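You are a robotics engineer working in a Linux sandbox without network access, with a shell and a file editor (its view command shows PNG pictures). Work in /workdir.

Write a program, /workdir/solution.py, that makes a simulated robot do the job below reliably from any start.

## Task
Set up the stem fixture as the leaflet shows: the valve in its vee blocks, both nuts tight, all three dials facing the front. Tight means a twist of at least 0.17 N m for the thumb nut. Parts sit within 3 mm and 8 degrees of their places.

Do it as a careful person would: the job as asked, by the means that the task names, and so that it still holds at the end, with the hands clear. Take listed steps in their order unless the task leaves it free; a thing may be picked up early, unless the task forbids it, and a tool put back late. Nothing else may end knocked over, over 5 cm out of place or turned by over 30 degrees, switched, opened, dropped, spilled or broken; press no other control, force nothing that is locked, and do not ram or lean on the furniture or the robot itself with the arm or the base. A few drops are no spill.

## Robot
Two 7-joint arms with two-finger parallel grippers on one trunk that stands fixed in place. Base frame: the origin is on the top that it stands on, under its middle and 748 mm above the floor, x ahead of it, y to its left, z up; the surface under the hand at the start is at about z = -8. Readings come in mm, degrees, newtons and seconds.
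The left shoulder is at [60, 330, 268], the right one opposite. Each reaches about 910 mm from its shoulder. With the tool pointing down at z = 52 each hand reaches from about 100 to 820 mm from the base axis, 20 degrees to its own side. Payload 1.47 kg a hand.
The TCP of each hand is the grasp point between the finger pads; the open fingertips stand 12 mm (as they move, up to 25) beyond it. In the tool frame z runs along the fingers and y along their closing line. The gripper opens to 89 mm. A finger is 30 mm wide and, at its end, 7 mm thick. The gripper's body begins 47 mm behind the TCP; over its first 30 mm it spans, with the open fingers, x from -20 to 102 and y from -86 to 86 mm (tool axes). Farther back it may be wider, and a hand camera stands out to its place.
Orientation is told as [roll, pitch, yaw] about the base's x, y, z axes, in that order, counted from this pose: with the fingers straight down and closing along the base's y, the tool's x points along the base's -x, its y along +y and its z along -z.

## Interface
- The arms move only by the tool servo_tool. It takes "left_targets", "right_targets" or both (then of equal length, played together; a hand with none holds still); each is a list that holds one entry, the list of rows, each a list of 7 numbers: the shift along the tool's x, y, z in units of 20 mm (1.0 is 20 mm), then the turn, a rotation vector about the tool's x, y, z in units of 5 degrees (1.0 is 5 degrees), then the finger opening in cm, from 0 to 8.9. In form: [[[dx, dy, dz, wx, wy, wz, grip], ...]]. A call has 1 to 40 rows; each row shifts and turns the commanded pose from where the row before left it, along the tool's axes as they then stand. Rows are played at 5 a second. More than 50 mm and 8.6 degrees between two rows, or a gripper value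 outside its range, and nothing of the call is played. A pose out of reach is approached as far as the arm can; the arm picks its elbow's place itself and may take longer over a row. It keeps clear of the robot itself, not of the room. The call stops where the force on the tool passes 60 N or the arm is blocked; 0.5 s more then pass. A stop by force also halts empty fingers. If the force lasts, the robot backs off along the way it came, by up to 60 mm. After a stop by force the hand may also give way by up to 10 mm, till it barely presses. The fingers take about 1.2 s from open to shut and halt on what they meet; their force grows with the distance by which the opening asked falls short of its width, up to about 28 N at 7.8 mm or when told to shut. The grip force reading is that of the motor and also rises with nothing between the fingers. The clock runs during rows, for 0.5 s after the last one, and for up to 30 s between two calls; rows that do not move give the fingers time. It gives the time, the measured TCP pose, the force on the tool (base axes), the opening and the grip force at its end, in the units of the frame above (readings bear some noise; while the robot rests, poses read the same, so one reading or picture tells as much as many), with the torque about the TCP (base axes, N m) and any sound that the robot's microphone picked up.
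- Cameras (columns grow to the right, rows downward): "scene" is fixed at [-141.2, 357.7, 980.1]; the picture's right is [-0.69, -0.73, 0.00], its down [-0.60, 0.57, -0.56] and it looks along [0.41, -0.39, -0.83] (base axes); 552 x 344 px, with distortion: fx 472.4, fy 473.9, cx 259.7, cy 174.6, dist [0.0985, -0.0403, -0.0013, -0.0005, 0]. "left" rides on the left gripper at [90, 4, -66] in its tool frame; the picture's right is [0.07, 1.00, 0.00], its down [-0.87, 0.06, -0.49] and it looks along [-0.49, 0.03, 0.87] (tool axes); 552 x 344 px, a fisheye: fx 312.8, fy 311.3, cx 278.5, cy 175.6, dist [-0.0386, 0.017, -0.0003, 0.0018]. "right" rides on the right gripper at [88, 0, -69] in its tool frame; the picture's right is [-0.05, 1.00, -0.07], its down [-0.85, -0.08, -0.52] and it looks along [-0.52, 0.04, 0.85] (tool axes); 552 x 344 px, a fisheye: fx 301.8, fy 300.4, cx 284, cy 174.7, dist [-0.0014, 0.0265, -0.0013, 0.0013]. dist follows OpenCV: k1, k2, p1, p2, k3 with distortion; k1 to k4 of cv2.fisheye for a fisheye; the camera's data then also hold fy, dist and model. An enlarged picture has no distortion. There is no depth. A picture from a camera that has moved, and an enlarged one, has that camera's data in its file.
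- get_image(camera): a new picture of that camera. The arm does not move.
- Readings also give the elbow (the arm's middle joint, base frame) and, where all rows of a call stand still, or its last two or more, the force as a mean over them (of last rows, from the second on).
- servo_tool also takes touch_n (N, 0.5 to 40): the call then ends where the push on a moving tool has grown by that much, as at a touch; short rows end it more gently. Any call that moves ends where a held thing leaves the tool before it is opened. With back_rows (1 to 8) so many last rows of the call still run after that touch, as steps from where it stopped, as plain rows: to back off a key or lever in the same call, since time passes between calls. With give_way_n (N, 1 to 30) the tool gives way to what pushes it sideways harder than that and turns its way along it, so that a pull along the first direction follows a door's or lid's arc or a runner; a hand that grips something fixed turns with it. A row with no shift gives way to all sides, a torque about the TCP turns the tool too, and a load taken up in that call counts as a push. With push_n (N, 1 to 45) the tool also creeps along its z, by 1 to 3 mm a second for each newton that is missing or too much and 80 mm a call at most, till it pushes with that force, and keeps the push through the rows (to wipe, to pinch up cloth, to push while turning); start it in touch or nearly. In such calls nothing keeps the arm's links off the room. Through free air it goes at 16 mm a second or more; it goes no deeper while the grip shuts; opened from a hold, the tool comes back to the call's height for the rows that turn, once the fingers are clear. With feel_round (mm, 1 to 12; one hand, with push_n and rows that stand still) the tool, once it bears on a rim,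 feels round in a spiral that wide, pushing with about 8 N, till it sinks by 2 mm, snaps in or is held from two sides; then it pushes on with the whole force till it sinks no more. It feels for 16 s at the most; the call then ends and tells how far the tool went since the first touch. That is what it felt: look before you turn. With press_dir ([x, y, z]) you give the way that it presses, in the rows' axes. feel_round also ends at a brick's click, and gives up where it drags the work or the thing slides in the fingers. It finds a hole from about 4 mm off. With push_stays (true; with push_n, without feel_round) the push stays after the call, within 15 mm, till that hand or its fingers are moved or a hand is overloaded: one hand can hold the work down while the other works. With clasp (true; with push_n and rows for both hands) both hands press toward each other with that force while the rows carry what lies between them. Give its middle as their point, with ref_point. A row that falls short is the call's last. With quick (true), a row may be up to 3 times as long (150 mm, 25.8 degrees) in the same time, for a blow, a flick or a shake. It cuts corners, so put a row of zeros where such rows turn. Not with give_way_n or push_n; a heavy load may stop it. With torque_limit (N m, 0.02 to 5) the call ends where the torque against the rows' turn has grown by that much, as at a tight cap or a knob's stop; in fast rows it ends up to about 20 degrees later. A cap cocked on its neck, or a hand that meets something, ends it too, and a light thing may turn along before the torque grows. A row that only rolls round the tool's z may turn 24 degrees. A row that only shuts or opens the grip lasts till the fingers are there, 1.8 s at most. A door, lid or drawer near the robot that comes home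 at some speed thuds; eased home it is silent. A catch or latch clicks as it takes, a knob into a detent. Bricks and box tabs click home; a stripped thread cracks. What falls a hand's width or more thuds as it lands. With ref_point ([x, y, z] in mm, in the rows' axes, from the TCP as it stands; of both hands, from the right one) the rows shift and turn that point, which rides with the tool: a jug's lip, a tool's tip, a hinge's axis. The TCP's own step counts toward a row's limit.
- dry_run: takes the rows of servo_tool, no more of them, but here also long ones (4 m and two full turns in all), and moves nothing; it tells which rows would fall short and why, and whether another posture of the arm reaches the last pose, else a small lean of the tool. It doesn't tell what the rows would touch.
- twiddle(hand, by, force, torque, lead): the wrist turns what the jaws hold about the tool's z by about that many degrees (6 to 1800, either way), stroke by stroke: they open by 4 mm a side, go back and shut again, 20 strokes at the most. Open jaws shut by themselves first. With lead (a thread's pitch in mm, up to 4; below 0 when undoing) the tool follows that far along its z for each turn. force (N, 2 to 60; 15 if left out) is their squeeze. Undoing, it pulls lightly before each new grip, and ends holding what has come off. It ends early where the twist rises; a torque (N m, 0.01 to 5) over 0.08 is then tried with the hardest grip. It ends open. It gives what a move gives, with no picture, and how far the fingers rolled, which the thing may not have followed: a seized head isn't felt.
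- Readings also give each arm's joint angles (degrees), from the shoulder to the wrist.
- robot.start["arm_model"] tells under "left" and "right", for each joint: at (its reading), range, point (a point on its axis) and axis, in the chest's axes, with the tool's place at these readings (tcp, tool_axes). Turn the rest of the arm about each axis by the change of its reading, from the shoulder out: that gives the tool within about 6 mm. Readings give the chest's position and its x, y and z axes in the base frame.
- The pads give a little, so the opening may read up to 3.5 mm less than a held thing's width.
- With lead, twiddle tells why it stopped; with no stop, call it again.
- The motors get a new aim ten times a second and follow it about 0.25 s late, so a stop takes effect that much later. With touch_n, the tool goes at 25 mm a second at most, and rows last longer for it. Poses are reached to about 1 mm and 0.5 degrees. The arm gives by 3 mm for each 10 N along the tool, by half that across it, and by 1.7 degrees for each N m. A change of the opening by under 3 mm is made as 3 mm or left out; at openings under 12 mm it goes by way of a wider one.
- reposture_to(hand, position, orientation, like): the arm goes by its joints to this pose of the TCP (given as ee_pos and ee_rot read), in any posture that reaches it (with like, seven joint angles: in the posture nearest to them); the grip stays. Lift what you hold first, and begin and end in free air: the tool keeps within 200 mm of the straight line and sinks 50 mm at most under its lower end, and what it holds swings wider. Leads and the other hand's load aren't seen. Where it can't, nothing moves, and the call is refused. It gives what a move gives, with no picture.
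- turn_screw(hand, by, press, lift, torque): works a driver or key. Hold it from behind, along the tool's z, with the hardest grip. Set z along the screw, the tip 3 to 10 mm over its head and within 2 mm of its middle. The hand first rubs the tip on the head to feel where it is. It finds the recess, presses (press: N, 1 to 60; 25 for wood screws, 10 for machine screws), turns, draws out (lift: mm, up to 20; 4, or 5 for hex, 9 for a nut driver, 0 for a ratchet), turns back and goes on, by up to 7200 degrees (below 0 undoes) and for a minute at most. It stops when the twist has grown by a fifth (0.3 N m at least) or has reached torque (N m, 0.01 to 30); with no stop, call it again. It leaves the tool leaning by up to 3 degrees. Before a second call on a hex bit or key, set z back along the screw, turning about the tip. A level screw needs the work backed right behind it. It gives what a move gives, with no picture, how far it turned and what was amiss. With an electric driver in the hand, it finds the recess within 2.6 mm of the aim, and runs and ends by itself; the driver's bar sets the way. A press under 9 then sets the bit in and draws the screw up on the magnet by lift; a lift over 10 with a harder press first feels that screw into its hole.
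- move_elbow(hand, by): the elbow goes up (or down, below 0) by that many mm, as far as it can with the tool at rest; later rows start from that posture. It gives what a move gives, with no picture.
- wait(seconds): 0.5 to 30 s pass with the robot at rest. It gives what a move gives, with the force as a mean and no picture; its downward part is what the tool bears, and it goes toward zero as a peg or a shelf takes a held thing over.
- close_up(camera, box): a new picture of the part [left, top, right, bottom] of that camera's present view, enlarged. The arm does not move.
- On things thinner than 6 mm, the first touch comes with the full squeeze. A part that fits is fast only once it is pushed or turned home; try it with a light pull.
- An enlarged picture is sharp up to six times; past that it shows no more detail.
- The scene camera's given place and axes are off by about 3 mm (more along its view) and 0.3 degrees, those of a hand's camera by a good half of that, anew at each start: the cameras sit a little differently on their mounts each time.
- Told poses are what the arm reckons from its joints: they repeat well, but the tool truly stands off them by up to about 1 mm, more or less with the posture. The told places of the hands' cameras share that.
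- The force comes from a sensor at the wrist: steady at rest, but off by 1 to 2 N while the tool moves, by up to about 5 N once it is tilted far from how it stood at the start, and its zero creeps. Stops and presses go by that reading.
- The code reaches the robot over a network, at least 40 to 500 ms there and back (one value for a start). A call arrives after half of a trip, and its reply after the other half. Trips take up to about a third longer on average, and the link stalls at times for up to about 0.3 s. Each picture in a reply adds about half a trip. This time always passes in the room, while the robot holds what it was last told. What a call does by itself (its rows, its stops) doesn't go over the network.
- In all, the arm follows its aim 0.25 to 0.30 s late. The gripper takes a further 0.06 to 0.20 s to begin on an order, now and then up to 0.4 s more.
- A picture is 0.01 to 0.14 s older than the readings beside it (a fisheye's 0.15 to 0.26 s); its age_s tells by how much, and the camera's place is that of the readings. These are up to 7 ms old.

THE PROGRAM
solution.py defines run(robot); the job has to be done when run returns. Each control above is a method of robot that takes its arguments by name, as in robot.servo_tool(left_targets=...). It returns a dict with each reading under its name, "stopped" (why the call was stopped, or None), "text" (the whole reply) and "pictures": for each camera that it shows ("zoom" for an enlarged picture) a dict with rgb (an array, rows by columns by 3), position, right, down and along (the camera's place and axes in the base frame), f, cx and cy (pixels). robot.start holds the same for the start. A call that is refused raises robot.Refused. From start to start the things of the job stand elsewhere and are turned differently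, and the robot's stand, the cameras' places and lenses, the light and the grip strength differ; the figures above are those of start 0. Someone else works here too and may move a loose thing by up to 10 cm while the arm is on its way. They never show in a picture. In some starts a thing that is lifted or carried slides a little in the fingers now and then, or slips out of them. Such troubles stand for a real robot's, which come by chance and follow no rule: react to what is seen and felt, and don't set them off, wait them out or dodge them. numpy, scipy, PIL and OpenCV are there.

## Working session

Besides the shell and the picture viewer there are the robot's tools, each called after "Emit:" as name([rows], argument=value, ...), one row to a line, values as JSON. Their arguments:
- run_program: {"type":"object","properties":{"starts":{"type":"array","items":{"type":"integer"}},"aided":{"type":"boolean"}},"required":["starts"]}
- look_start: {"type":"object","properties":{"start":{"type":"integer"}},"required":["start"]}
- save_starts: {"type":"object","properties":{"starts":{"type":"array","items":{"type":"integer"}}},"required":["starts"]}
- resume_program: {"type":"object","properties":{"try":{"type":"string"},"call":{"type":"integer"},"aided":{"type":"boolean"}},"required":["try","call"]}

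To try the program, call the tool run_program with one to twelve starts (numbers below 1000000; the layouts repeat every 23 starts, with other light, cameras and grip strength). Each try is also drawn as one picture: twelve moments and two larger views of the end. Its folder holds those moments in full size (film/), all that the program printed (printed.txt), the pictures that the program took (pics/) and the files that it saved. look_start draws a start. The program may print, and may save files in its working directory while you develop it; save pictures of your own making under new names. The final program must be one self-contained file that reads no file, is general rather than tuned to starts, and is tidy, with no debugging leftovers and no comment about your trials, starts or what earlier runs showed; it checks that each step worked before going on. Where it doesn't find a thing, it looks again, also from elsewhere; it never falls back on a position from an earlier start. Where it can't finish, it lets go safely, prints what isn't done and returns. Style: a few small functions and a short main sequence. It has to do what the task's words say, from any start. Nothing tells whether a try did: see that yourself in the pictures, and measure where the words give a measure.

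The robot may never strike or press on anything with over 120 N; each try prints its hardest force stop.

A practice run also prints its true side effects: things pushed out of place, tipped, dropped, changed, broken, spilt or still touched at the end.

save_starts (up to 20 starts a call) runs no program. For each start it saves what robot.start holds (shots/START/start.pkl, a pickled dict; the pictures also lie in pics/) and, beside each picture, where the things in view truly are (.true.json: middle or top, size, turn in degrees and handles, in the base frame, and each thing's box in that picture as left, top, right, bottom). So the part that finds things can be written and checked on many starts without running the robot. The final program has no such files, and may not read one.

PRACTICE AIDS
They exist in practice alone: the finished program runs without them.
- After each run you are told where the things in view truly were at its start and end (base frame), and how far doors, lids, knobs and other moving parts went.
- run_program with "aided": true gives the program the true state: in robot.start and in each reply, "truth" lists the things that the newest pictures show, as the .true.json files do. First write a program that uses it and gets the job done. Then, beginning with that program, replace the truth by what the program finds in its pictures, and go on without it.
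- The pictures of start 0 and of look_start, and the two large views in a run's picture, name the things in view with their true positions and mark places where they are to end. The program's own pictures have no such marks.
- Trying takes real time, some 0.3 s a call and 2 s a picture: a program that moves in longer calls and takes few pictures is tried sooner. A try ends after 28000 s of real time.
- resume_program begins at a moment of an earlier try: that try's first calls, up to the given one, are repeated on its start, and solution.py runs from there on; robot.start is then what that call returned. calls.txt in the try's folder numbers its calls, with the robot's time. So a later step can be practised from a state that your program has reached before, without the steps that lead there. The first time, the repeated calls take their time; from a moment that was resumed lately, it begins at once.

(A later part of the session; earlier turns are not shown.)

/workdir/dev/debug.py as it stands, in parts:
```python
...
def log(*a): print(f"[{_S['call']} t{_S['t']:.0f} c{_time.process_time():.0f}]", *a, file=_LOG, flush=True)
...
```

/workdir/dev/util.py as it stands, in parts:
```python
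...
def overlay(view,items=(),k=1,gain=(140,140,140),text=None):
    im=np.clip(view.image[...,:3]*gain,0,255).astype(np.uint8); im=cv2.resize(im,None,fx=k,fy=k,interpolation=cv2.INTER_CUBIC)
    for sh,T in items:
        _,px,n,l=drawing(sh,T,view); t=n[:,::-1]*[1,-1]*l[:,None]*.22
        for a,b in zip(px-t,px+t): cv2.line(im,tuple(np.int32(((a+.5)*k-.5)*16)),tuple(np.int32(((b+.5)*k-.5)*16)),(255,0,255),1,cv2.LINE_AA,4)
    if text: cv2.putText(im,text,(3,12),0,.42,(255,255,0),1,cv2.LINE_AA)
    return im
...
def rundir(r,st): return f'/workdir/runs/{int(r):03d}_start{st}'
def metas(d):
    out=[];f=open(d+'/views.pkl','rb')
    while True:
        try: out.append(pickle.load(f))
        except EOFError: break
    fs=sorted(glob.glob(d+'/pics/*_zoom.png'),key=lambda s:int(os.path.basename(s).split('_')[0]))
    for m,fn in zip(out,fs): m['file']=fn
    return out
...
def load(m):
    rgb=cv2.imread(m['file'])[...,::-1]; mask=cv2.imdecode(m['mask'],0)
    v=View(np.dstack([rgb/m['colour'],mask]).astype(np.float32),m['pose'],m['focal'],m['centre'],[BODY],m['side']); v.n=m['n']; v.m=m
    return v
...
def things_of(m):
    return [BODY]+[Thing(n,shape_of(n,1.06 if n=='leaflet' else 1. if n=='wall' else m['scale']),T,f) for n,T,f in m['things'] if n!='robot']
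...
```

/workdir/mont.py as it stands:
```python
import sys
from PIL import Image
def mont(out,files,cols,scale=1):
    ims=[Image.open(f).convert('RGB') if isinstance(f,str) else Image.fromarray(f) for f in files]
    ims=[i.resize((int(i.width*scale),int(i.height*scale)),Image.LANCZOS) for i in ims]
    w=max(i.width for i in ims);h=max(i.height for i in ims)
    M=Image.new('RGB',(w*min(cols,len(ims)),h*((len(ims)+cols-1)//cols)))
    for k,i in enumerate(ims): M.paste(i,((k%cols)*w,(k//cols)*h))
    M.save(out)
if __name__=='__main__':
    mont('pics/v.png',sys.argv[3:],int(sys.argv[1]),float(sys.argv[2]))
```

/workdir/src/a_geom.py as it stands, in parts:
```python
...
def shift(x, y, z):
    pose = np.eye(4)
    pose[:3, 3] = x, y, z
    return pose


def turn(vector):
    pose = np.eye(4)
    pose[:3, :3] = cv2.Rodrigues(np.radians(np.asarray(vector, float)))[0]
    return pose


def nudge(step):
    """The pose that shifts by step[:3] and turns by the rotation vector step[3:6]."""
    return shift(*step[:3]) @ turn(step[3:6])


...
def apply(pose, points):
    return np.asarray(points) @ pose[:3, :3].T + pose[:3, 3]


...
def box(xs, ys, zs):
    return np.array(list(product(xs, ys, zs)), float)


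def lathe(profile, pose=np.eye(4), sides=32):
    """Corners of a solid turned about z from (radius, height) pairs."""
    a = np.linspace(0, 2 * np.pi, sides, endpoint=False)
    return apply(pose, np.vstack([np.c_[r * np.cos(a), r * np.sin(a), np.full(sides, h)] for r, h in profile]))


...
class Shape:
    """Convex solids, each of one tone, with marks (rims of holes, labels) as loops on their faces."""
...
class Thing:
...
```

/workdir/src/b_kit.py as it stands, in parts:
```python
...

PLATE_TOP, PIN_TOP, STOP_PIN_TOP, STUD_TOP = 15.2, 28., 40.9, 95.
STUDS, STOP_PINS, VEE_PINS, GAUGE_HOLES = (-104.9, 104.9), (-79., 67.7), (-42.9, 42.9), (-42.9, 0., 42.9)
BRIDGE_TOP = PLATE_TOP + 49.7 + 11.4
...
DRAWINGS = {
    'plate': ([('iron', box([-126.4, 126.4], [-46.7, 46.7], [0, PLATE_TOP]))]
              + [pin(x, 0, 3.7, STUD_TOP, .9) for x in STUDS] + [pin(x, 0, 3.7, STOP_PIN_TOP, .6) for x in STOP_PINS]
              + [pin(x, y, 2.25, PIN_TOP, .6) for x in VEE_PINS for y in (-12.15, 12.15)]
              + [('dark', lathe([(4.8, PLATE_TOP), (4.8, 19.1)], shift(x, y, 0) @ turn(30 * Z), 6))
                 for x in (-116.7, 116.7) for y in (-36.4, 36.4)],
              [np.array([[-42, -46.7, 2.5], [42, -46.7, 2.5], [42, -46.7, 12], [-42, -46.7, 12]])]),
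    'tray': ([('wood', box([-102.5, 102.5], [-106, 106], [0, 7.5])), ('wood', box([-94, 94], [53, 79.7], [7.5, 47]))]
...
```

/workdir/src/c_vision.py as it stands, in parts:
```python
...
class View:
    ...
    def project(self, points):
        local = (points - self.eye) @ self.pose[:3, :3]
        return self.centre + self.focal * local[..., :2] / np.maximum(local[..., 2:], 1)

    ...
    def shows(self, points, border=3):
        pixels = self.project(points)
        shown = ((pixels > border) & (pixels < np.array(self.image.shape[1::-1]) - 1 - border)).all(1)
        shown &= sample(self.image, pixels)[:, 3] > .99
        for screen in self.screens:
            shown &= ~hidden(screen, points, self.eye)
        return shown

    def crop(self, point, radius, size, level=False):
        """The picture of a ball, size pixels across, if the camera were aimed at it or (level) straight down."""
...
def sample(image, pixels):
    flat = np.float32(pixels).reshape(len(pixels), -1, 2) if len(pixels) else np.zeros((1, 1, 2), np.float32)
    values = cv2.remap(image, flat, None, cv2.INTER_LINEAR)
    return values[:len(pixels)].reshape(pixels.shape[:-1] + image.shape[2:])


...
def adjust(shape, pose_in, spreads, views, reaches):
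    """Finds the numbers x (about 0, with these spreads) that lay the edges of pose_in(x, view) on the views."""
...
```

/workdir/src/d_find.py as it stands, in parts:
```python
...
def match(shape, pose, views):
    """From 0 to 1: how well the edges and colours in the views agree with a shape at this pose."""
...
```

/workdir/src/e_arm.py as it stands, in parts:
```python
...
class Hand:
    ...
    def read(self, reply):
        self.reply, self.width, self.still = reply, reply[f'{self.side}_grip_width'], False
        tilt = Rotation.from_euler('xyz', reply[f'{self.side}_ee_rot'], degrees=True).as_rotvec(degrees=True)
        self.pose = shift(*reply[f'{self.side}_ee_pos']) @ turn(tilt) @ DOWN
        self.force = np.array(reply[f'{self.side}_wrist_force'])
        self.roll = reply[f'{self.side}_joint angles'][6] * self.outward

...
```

View /workdir/pics/v.png

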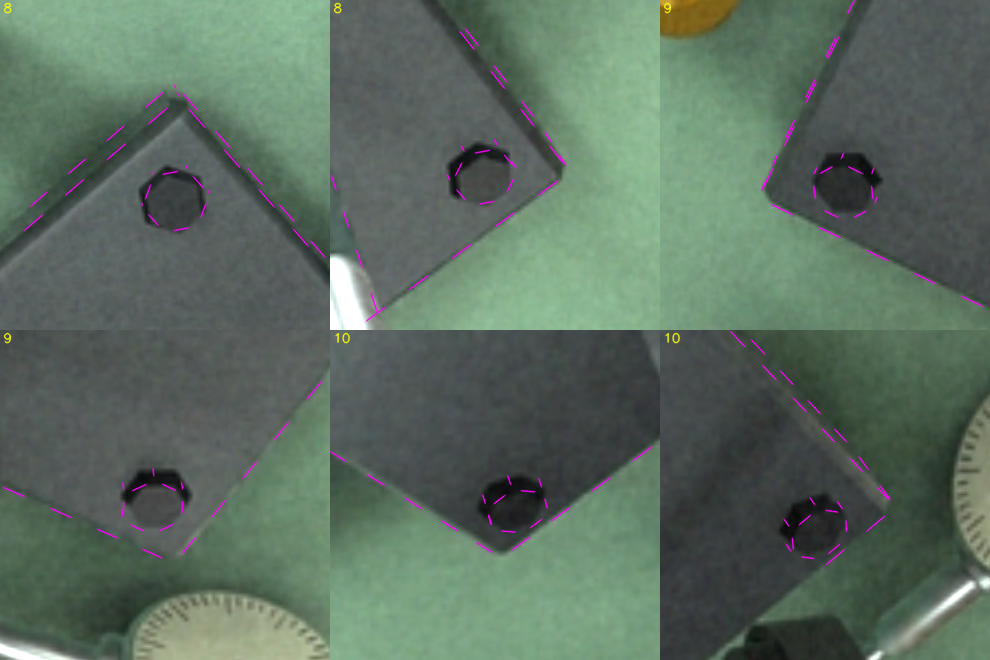

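```bash
cd /workdir && cat > /tmp/a.py <<'E'
exec(open('/workdir/dev/util.py').read())
ERR={(0,'right'):(2.0,.3,.9),(0,'left'):(-2.2,.5,.3),(2,'right'):(2.1,.3,4.6),(2,'left'):(-2,-.6,.2)}
for st,floor in ((0,-7.9),(2,-2.2)):
    ms=metas(rundir(10,st)); pl=[t for t in things_of(ms[14]) if t.name=='plate'][0]; T=pl.pose.copy(); T[2,3]=floor; sc=ms[-1]['scale']
    S=T@np.diag([sc,sc,sc,1])
    for m in ms:
        if 'round_plate' not in m['caller']: continue
        m=dict(m); m['pose']=shift(*-m['tool'][:3,:3]@ERR[st,m['side']])@m['pose']; v=load(m); eye=apply(inv(S),v.eye)
        for ax,sg in product((0,1),(-1,1)):
            h=(126.4,46.7)[ax]; ys=np.arange(h-8,h+12,.1); xs=np.arange(-28,28,1.) if ax==0 else np.arange(-105,105,2.)
            pts=np.zeros((len(xs),len(ys),3)); pts[...,ax]=sg*ys; pts[...,1-ax]=xs[:,None]; pts[...,2]=19
            W=apply(S,pts); ok=v.shows(W[:,0])&v.shows(W[:,-1])
            if ok.sum()<20: continue
            g=np.median(np.log(sample(v.image,v.project(W[ok]))[...,:3]+.1),0); d=np.gradient(cv2.GaussianBlur(g,(1,9),0),axis=0)*10; a=norm(d,axis=1)
            pk=[i for i in range(3,len(a)-3) if a[i]==a[max(0,i-7):i+8].max() and a[i]>.07]
            print(st,m['n'],'xy'[ax],sg,'slope %.2f'%((sg*eye[ax]-h)/(eye[2]-19)),' '.join('%.1f(%+.2f)'%(ys[i],d[i,1]) for i in pk))
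E
python3 /tmp/a.py | sort -k3,3 -k6,6n
```

```text
2 6 x -1 slope -1.19 124.3(+0.42)
0 6 x -1 slope -1.14 123.9(-0.31) 125.6(+0.02) 129.2(-0.43) 131.1(-0.08) 132.6(+0.27) 135.4(+0.06) 136.8(-0.09)
2 11 x -1 slope -1.13 124.3(+0.45)
0 11 x -1 slope -1.02 125.4(+0.09) 128.2(-0.03) 132.7(-0.09) 136.0(-0.18) 137.5(+0.05)
2 7 x 1 slope -0.99 124.1(+0.52)
0 7 x 1 slope -0.98 124.5(+0.44)
2 9 x 1 slope -0.75 125.1(+0.49)
0 9 x 1 slope -0.67 125.3(+0.36)
2 4 x -1 slope -0.57 124.8(+0.73)
0 4 x -1 slope -0.55 124.2(-0.71) 128.7(-0.03) 133.3(-0.03) 135.4(-0.09) 136.7(-0.16)
2 10 x -1 slope -0.44 125.6(+1.08)
0 7 x -1 slope -0.43 124.4(-1.18) 125.3(+1.06) 129.2(-0.06) 130.2(-0.05) 133.8(-0.10) 136.4(-0.61)
0 11 x 1 slope -0.37 120.8(-0.06) 123.4(-0.44) 124.5(+0.56) 126.6(+0.06) 127.5(+0.06) 128.8(+0.05) 130.3(+0.10)
0 10 x -1 slope -0.34 124.6(-1.29) 125.7(+1.23) 127.7(-0.06) 129.9(-0.05) 131.0(-0.05) 133.4(-0.04) 134.9(-0.18) 137.0(-0.31)
2 6 x 1 slope -0.31 124.8(-0.68) 126.0(+0.71) 128.0(+0.05) 129.1(+0.06) 132.8(+0.04)
0 6 x 1 slope -0.28 125.0(-0.76) 126.2(+0.76) 132.9(+0.04)
2 5 x 1 slope -0.10 120.2(-0.01) 124.9(-0.43) 126.4(+0.59) 129.6(+0.03) 131.9(+0.05) 135.1(+0.04)
0 5 x 1 slope -0.06 125.2(-0.45) 126.8(+0.54) 131.9(+0.05) 134.9(+0.04) 136.2(+0.05)
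2 8 x -1 slope 0.05 124.9(-0.33) 126.6(+0.58) 131.0(+0.12) 133.0(+0.12)
0 8 x -1 slope 0.06 124.3(-0.38) 126.1(+0.46) 130.5(+0.14) 132.7(+0.05) 134.2(-0.04) 135.7(-0.05)
2 5 y 1 slope -0.74 45.2(+0.30)
0 5 y 1 slope -0.73 44.9(+0.37)
2 7 y -1 slope -0.72 44.5(-0.27)
0 7 y -1 slope -0.71 44.8(-0.35)
2 4 y 1 slope -0.70 45.6(+0.35) 47.3(+0.05) 49.2(+0.05) 52.6(+0.04)
0 4 y 1 slope -0.68 45.5(+0.45)
0 8 y 1 slope -0.67 45.7(+0.29)
2 10 y -1 slope -0.67 44.5(-0.41)
2 8 y 1 slope -0.62 45.3(+0.13) 49.5(+0.05)
0 10 y -1 slope -0.60 45.3(-0.47)
0 11 y -1 slope -0.59 44.9(-0.38) 45.8(+0.54)
2 11 y -1 slope -0.58 45.7(+0.56)
0 9 y 1 slope -0.54 45.4(+0.47) 50.0(+0.05) 51.5(+0.04)
0 6 y -1 slope -0.52 44.9(-0.51) 45.7(+0.59)
2 6 y -1 slope -0.52 45.2(+0.49)
2 9 y 1 slope -0.50 45.8(+0.30) 52.2(+0.05) 53.3(+0.04) 55.9(+0.06)
2 9 y -1 slope -0.06 45.5(-0.26) 47.2(+0.61) 49.3(+0.05) 50.7(+0.07)
2 6 y 1 slope -0.03 45.4(-0.34) 48.8(+0.08) 50.1(+0.08) 51.6(+0.05) 53.0(+0.06) 54.3(+0.07) 55.5(+0.06) 57.3(+0.07)
0 6 y 1 slope -0.01 45.0(-0.39) 46.8(+0.45) 48.2(+0.05) 50.3(+0.05) 51.5(+0.04) 53.4(+0.05) 56.9(+0.04) 58.0(+0.04)
0 9 y -1 slope 0.02 45.1(-0.30) 46.8(+0.66) 50.3(+0.07)
2 11 y 1 slope 0.03 45.2(-0.35) 47.1(+0.19) 49.5(+0.05) 55.9(+0.06)
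2 8 y -1 slope 0.07 44.9(+0.36) 45.8(-0.29) 47.3(+0.44) 50.1(+0.06)
0 11 y 1 slope 0.08 44.8(-0.48) 46.7(+0.22) 47.9(+0.19) 49.8(+0.06) 51.6(+0.05) 53.4(+0.05) 54.7(+0.05) 56.6(+0.04) 57.8(+0.04)
0 10 y 1 slope 0.09 44.6(-0.25) 46.5(+0.16) 47.6(+0.12) 49.6(+0.07) 52.0(+0.07) 53.4(+0.05) 55.6(+0.05) 57.2(+0.04)
2 10 y 1 slope 0.12 45.5(-0.51) 46.8(-0.06) 48.0(-0.09) 51.8(+0.06) 52.9(+0.07)
0 8 y -1 slope 0.15 44.5(+0.28) 47.0(+0.31) 48.9(+0.33) 50.2(+0.07) 51.2(+0.06) 53.1(+0.04)
2 4 y -1 slope 0.15 45.3(-0.30) 47.4(+0.55) 48.8(+0.30) 52.4(+0.07) 54.4(+0.04) 57.2(+0.05)
0 4 y -1 slope 0.16 45.2(-0.41) 47.5(+0.76) 48.9(+0.73) 51.7(+0.06) 54.3(+0.04)
2 7 y 1 slope 0.17 45.4(-0.57) 47.7(-0.12) 50.3(+0.06) 51.8(+0.06) 52.8(+0.07) 54.7(+0.08) 56.4(+0.05) 57.9(+0.06)
0 7 y 1 slope 0.18 44.8(-0.22) 45.7(-0.19) 49.7(+0.29) 52.0(+0.06) 53.4(+0.06) 56.5(+0.05) 58.1(+0.05)
2 5 y -1 slope 0.19 40.5(+0.05) 45.6(-0.20) 47.8(+0.67) 50.1(-0.50) 52.6(+0.06) 53.6(+0.07) 54.9(+0.05)
0 5 y -1 slope 0.20 45.7(-0.37) 48.2(+0.64) 50.0(+0.58) 52.1(+0.08) 53.8(+0.07)
```

```bash
cd /workdir && cat > /tmp/a.py <<'E'
exec(open('/workdir/dev/util.py').read())
ERR={(0,'right'):(2.0,.3,.9),(0,'left'):(-2.2,.5,.3),(2,'right'):(2.1,.3,4.6),(2,'left'):(-2,-.6,.2)}
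slab=np.vstack([box([-126.5,126.5],[-46.9,46.9],[5.5,17.1]),box([-124.6,124.6],[-45,45],[19])])
for st,floor in ((0,-7.9),(2,-2.2)):
    ms=metas(rundir(10,st)); pl=[t for t in things_of(ms[14]) if t.name=='plate'][0]; T=pl.pose.copy(); T[2,3]=floor; sc=ms[-1]['scale']
    vs=[]
    for m in ms:
        if 'round_plate' not in m['caller']: continue
        m=dict(m); m['pose']=shift(*-m['tool'][:3,:3]@ERR[st,m['side']])@m['pose']; vs.append(load(m))
    sh=Shape([('iron',slab)],[],sc); x=adjust(sh,lambda x,_:T@nudge([*x[:3],0,0,x[3]])@np.diag([1+x[4],1+x[5],1,1]),[3,3,3,1,.02,.02],vs,(4,3,2,2)); print(st,x*[1,1,1,1,100,100]); T=T@nudge([*x[:2],0,0,0,x[3]])
    for v in vs: v.screens=[Thing('p',sh,T@shift(0,0,.5))]
    P_=[(x,0,3.7,97,.9,16) for x in STUDS]+[(x,0,3.7,42.8,.6,16) for x in STOP_PINS]+[(x,y,2.25,30,.6,16) for x in VEE_PINS for y in (-12.15,12.15)]+[(x,y,4.6,22,.01,16) for x in (-116.7,116.7) for y in (-36.4,36.4)]
    for x,y,r,top,c,n in P_:
        s=Shape([('steel',lathe([(r,10-top),(r,-c),(r-c,0)],sides=n))],[],sc)
        d=adjust(s,lambda d,_:T@shift(*(np.array([x,y,top])+d[:3])*sc)@np.diag([1+d[3],1+d[3],1,1]),[2,2,3,.1],vs,(5,4,3,2,2))
        print('  ',(np.array([x,y,top])+d[:3]).round(1),round(r*(1+d[3]),2))
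E
python3 /tmp/a.py
```

```text
0 [ 0.32 -0.08 -0.33  0.16  0.1   0.24]
   [-105.1    0.2   97.2] 3.64
   [104.8  -0.1  96.9] 3.63
   [-78.9   0.1  42.2] 3.75
   [67.3  0.  41.8] 3.93
   [-43.  -12.   29.3] 2.22
   [-43.1  12.3  29.6] 2.14
   [ 42.9 -12.   29.5] 2.23
   [42.7 12.3 29.6] 2.21
   [-116.4  -36.6   22. ] 4.39
   [-116.3   36.5   21.5] 3.98
   [115.8 -36.8  21.5] 3.97
   [116.5  36.4  20.9] 3.97
2 [ 0.05  0.06 -0.72  0.08  0.23  0.7 ]
   [-105.1    0.    96.9] 3.66
   [105.5   0.2  96.9] 3.66
   [-78.9   0.1  41.8] 3.76
   [68.2 -0.1 41.4] 3.92
   [-43.2 -12.1  28.9] 2.15
   [-43.2  12.4  29. ] 2.17
   [ 43.5 -12.   29.2] 2.13
   [43.4 12.3 29. ] 2.11
   [-116.6  -37.    21.7] 4.63
   [-116.4   36.7   21. ] 3.97
   [116.7 -36.7  21.3] 4.31
   [115.8  36.8  22. ] 4.55
```

```bash
cd /workdir && cat > /tmp/ed.py <<'E'
import sys
def rep(f,a,b,n=1):
    p='/workdir/'+f; s=open(p).read()
    assert s.count(a)>=1,(f,a[:60],'missing'); assert n==0 or s.count(a)==n,(f,a[:60],s.count(a))
    open(p,'w').write(s.replace(a,b))
def repdef(f,name,new):
    """replace a top-level def or method by name"""
    import re
    p='/workdir/'+f; L=open(p).read().split('\n')
    i=[k for k,l in enumerate(L) if re.match(r'\s*(def|class) '+name+r'\b',l)]; assert len(i)==1,(f,name,i); i=i[0]
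    ind=len(L[i])-len(L[i].lstrip()); j=i+1
    while j<len(L) and (not L[j].strip() or len(L[j])-len(L[j].lstrip())>ind): j+=1
    if new:
        while not L[j-1].strip(): j-=1
    open(p,'w').write('\n'.join(L[:i]+(new.strip('\n').split('\n') if new else [])+L[j:]))
E
cp /tmp/ed.py dev/ed.py; python3 - <<'E'
exec(open('/workdir/dev/ed.py').read())
rep('src/b_kit.py','15.2, 28., 40.9, 95.','19., 29.7, 42.3, 97.3')
rep('src/b_kit.py','(-104.9, 104.9), (-79., 67.7), (-42.9, 42.9), (-42.9, 0., 42.9)','(-105., 105.), (-78.9, 67.7), (-43., 43.), (-43., 0., 43.)')
rep('src/b_kit.py',"""([('iron', box([-126.4, 126.4], [-46.7, 46.7], [0, PLATE_TOP]))]""","""([('iron', np.vstack([box([-126.6, 126.6], [-47, 47], [5.5, 17.1]),
                                   box([-124.7, 124.7], [-45.1, 45.1], [PLATE_TOP])]))]""")
rep('src/b_kit.py',"""lathe([(4.8, PLATE_TOP), (4.8, 19.1)], shift(x, y, 0) @ turn(30 * Z), 6))
                 for x in (-116.7, 116.7) for y in (-36.4, 36.4)],
              [np.array([[-42, -46.7, 2.5], [42, -46.7, 2.5], [42, -46.7, 12], [-42, -46.7, 12]])]),""","""lathe([(4.4, 0), (4.4, 22)], shift(x, y, 0), 12))
                 for x in (-116.4, 116.4) for y in (-36.6, 36.6)],
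              [np.array([[-42, -47, 6.5], [42, -47, 6.5], [42, -47, 15], [-42, -47, 15]])]),""")
E
cat > /tmp/a.py <<'E'
exec(open('/workdir/dev/util.py').read())
ERR={(0,'right'):(2.0,.3,.9),(0,'left'):(-2.2,.5,.3),(2,'right'):(2.1,.3,4.6),(2,'left'):(-2,-.6,.2)}
ims=[]
for st,floor in ((0,-7.9),(2,-2.2)):
    ms=metas(rundir(10,st)); pl=[t for t in things_of(ms[14]) if t.name=='plate'][0]; T=pl.pose.copy(); T[2,3]=floor; sc=ms[-1]['scale']
    c=apply(T,np.array([0,-47,10])*sc); o=[]
    for m in ms:
        e=apply(inv(T),m['pose'][:3,3]); d=norm(m['pose'][:3,3]-c)
        o.append(((-47-e[1])/d*min(m['focal']/d,4),m))
    k=0
    for q,m in sorted(o,key=lambda p:-p[0]):
        m=dict(m); m['pose']=shift(*-m['tool'][:3,:3]@ERR[st,m['side']])@m['pose']; v=load(m)
        if v.shows(apply(T,box([-40,0,40],[-47],[10]))).all() and (k<2 or 'round_plate' in m['caller']):
            cr=v.crop(c,55,500); ims.append(overlay(cr,[(pl.shape,T)],gain=(130,170,137),text=str(m['n']))); k+=1
            if k==3: break
mont('pics/v.png',ims,3,1)
E
python3 /tmp/a.py
```

```text
(no output)
```

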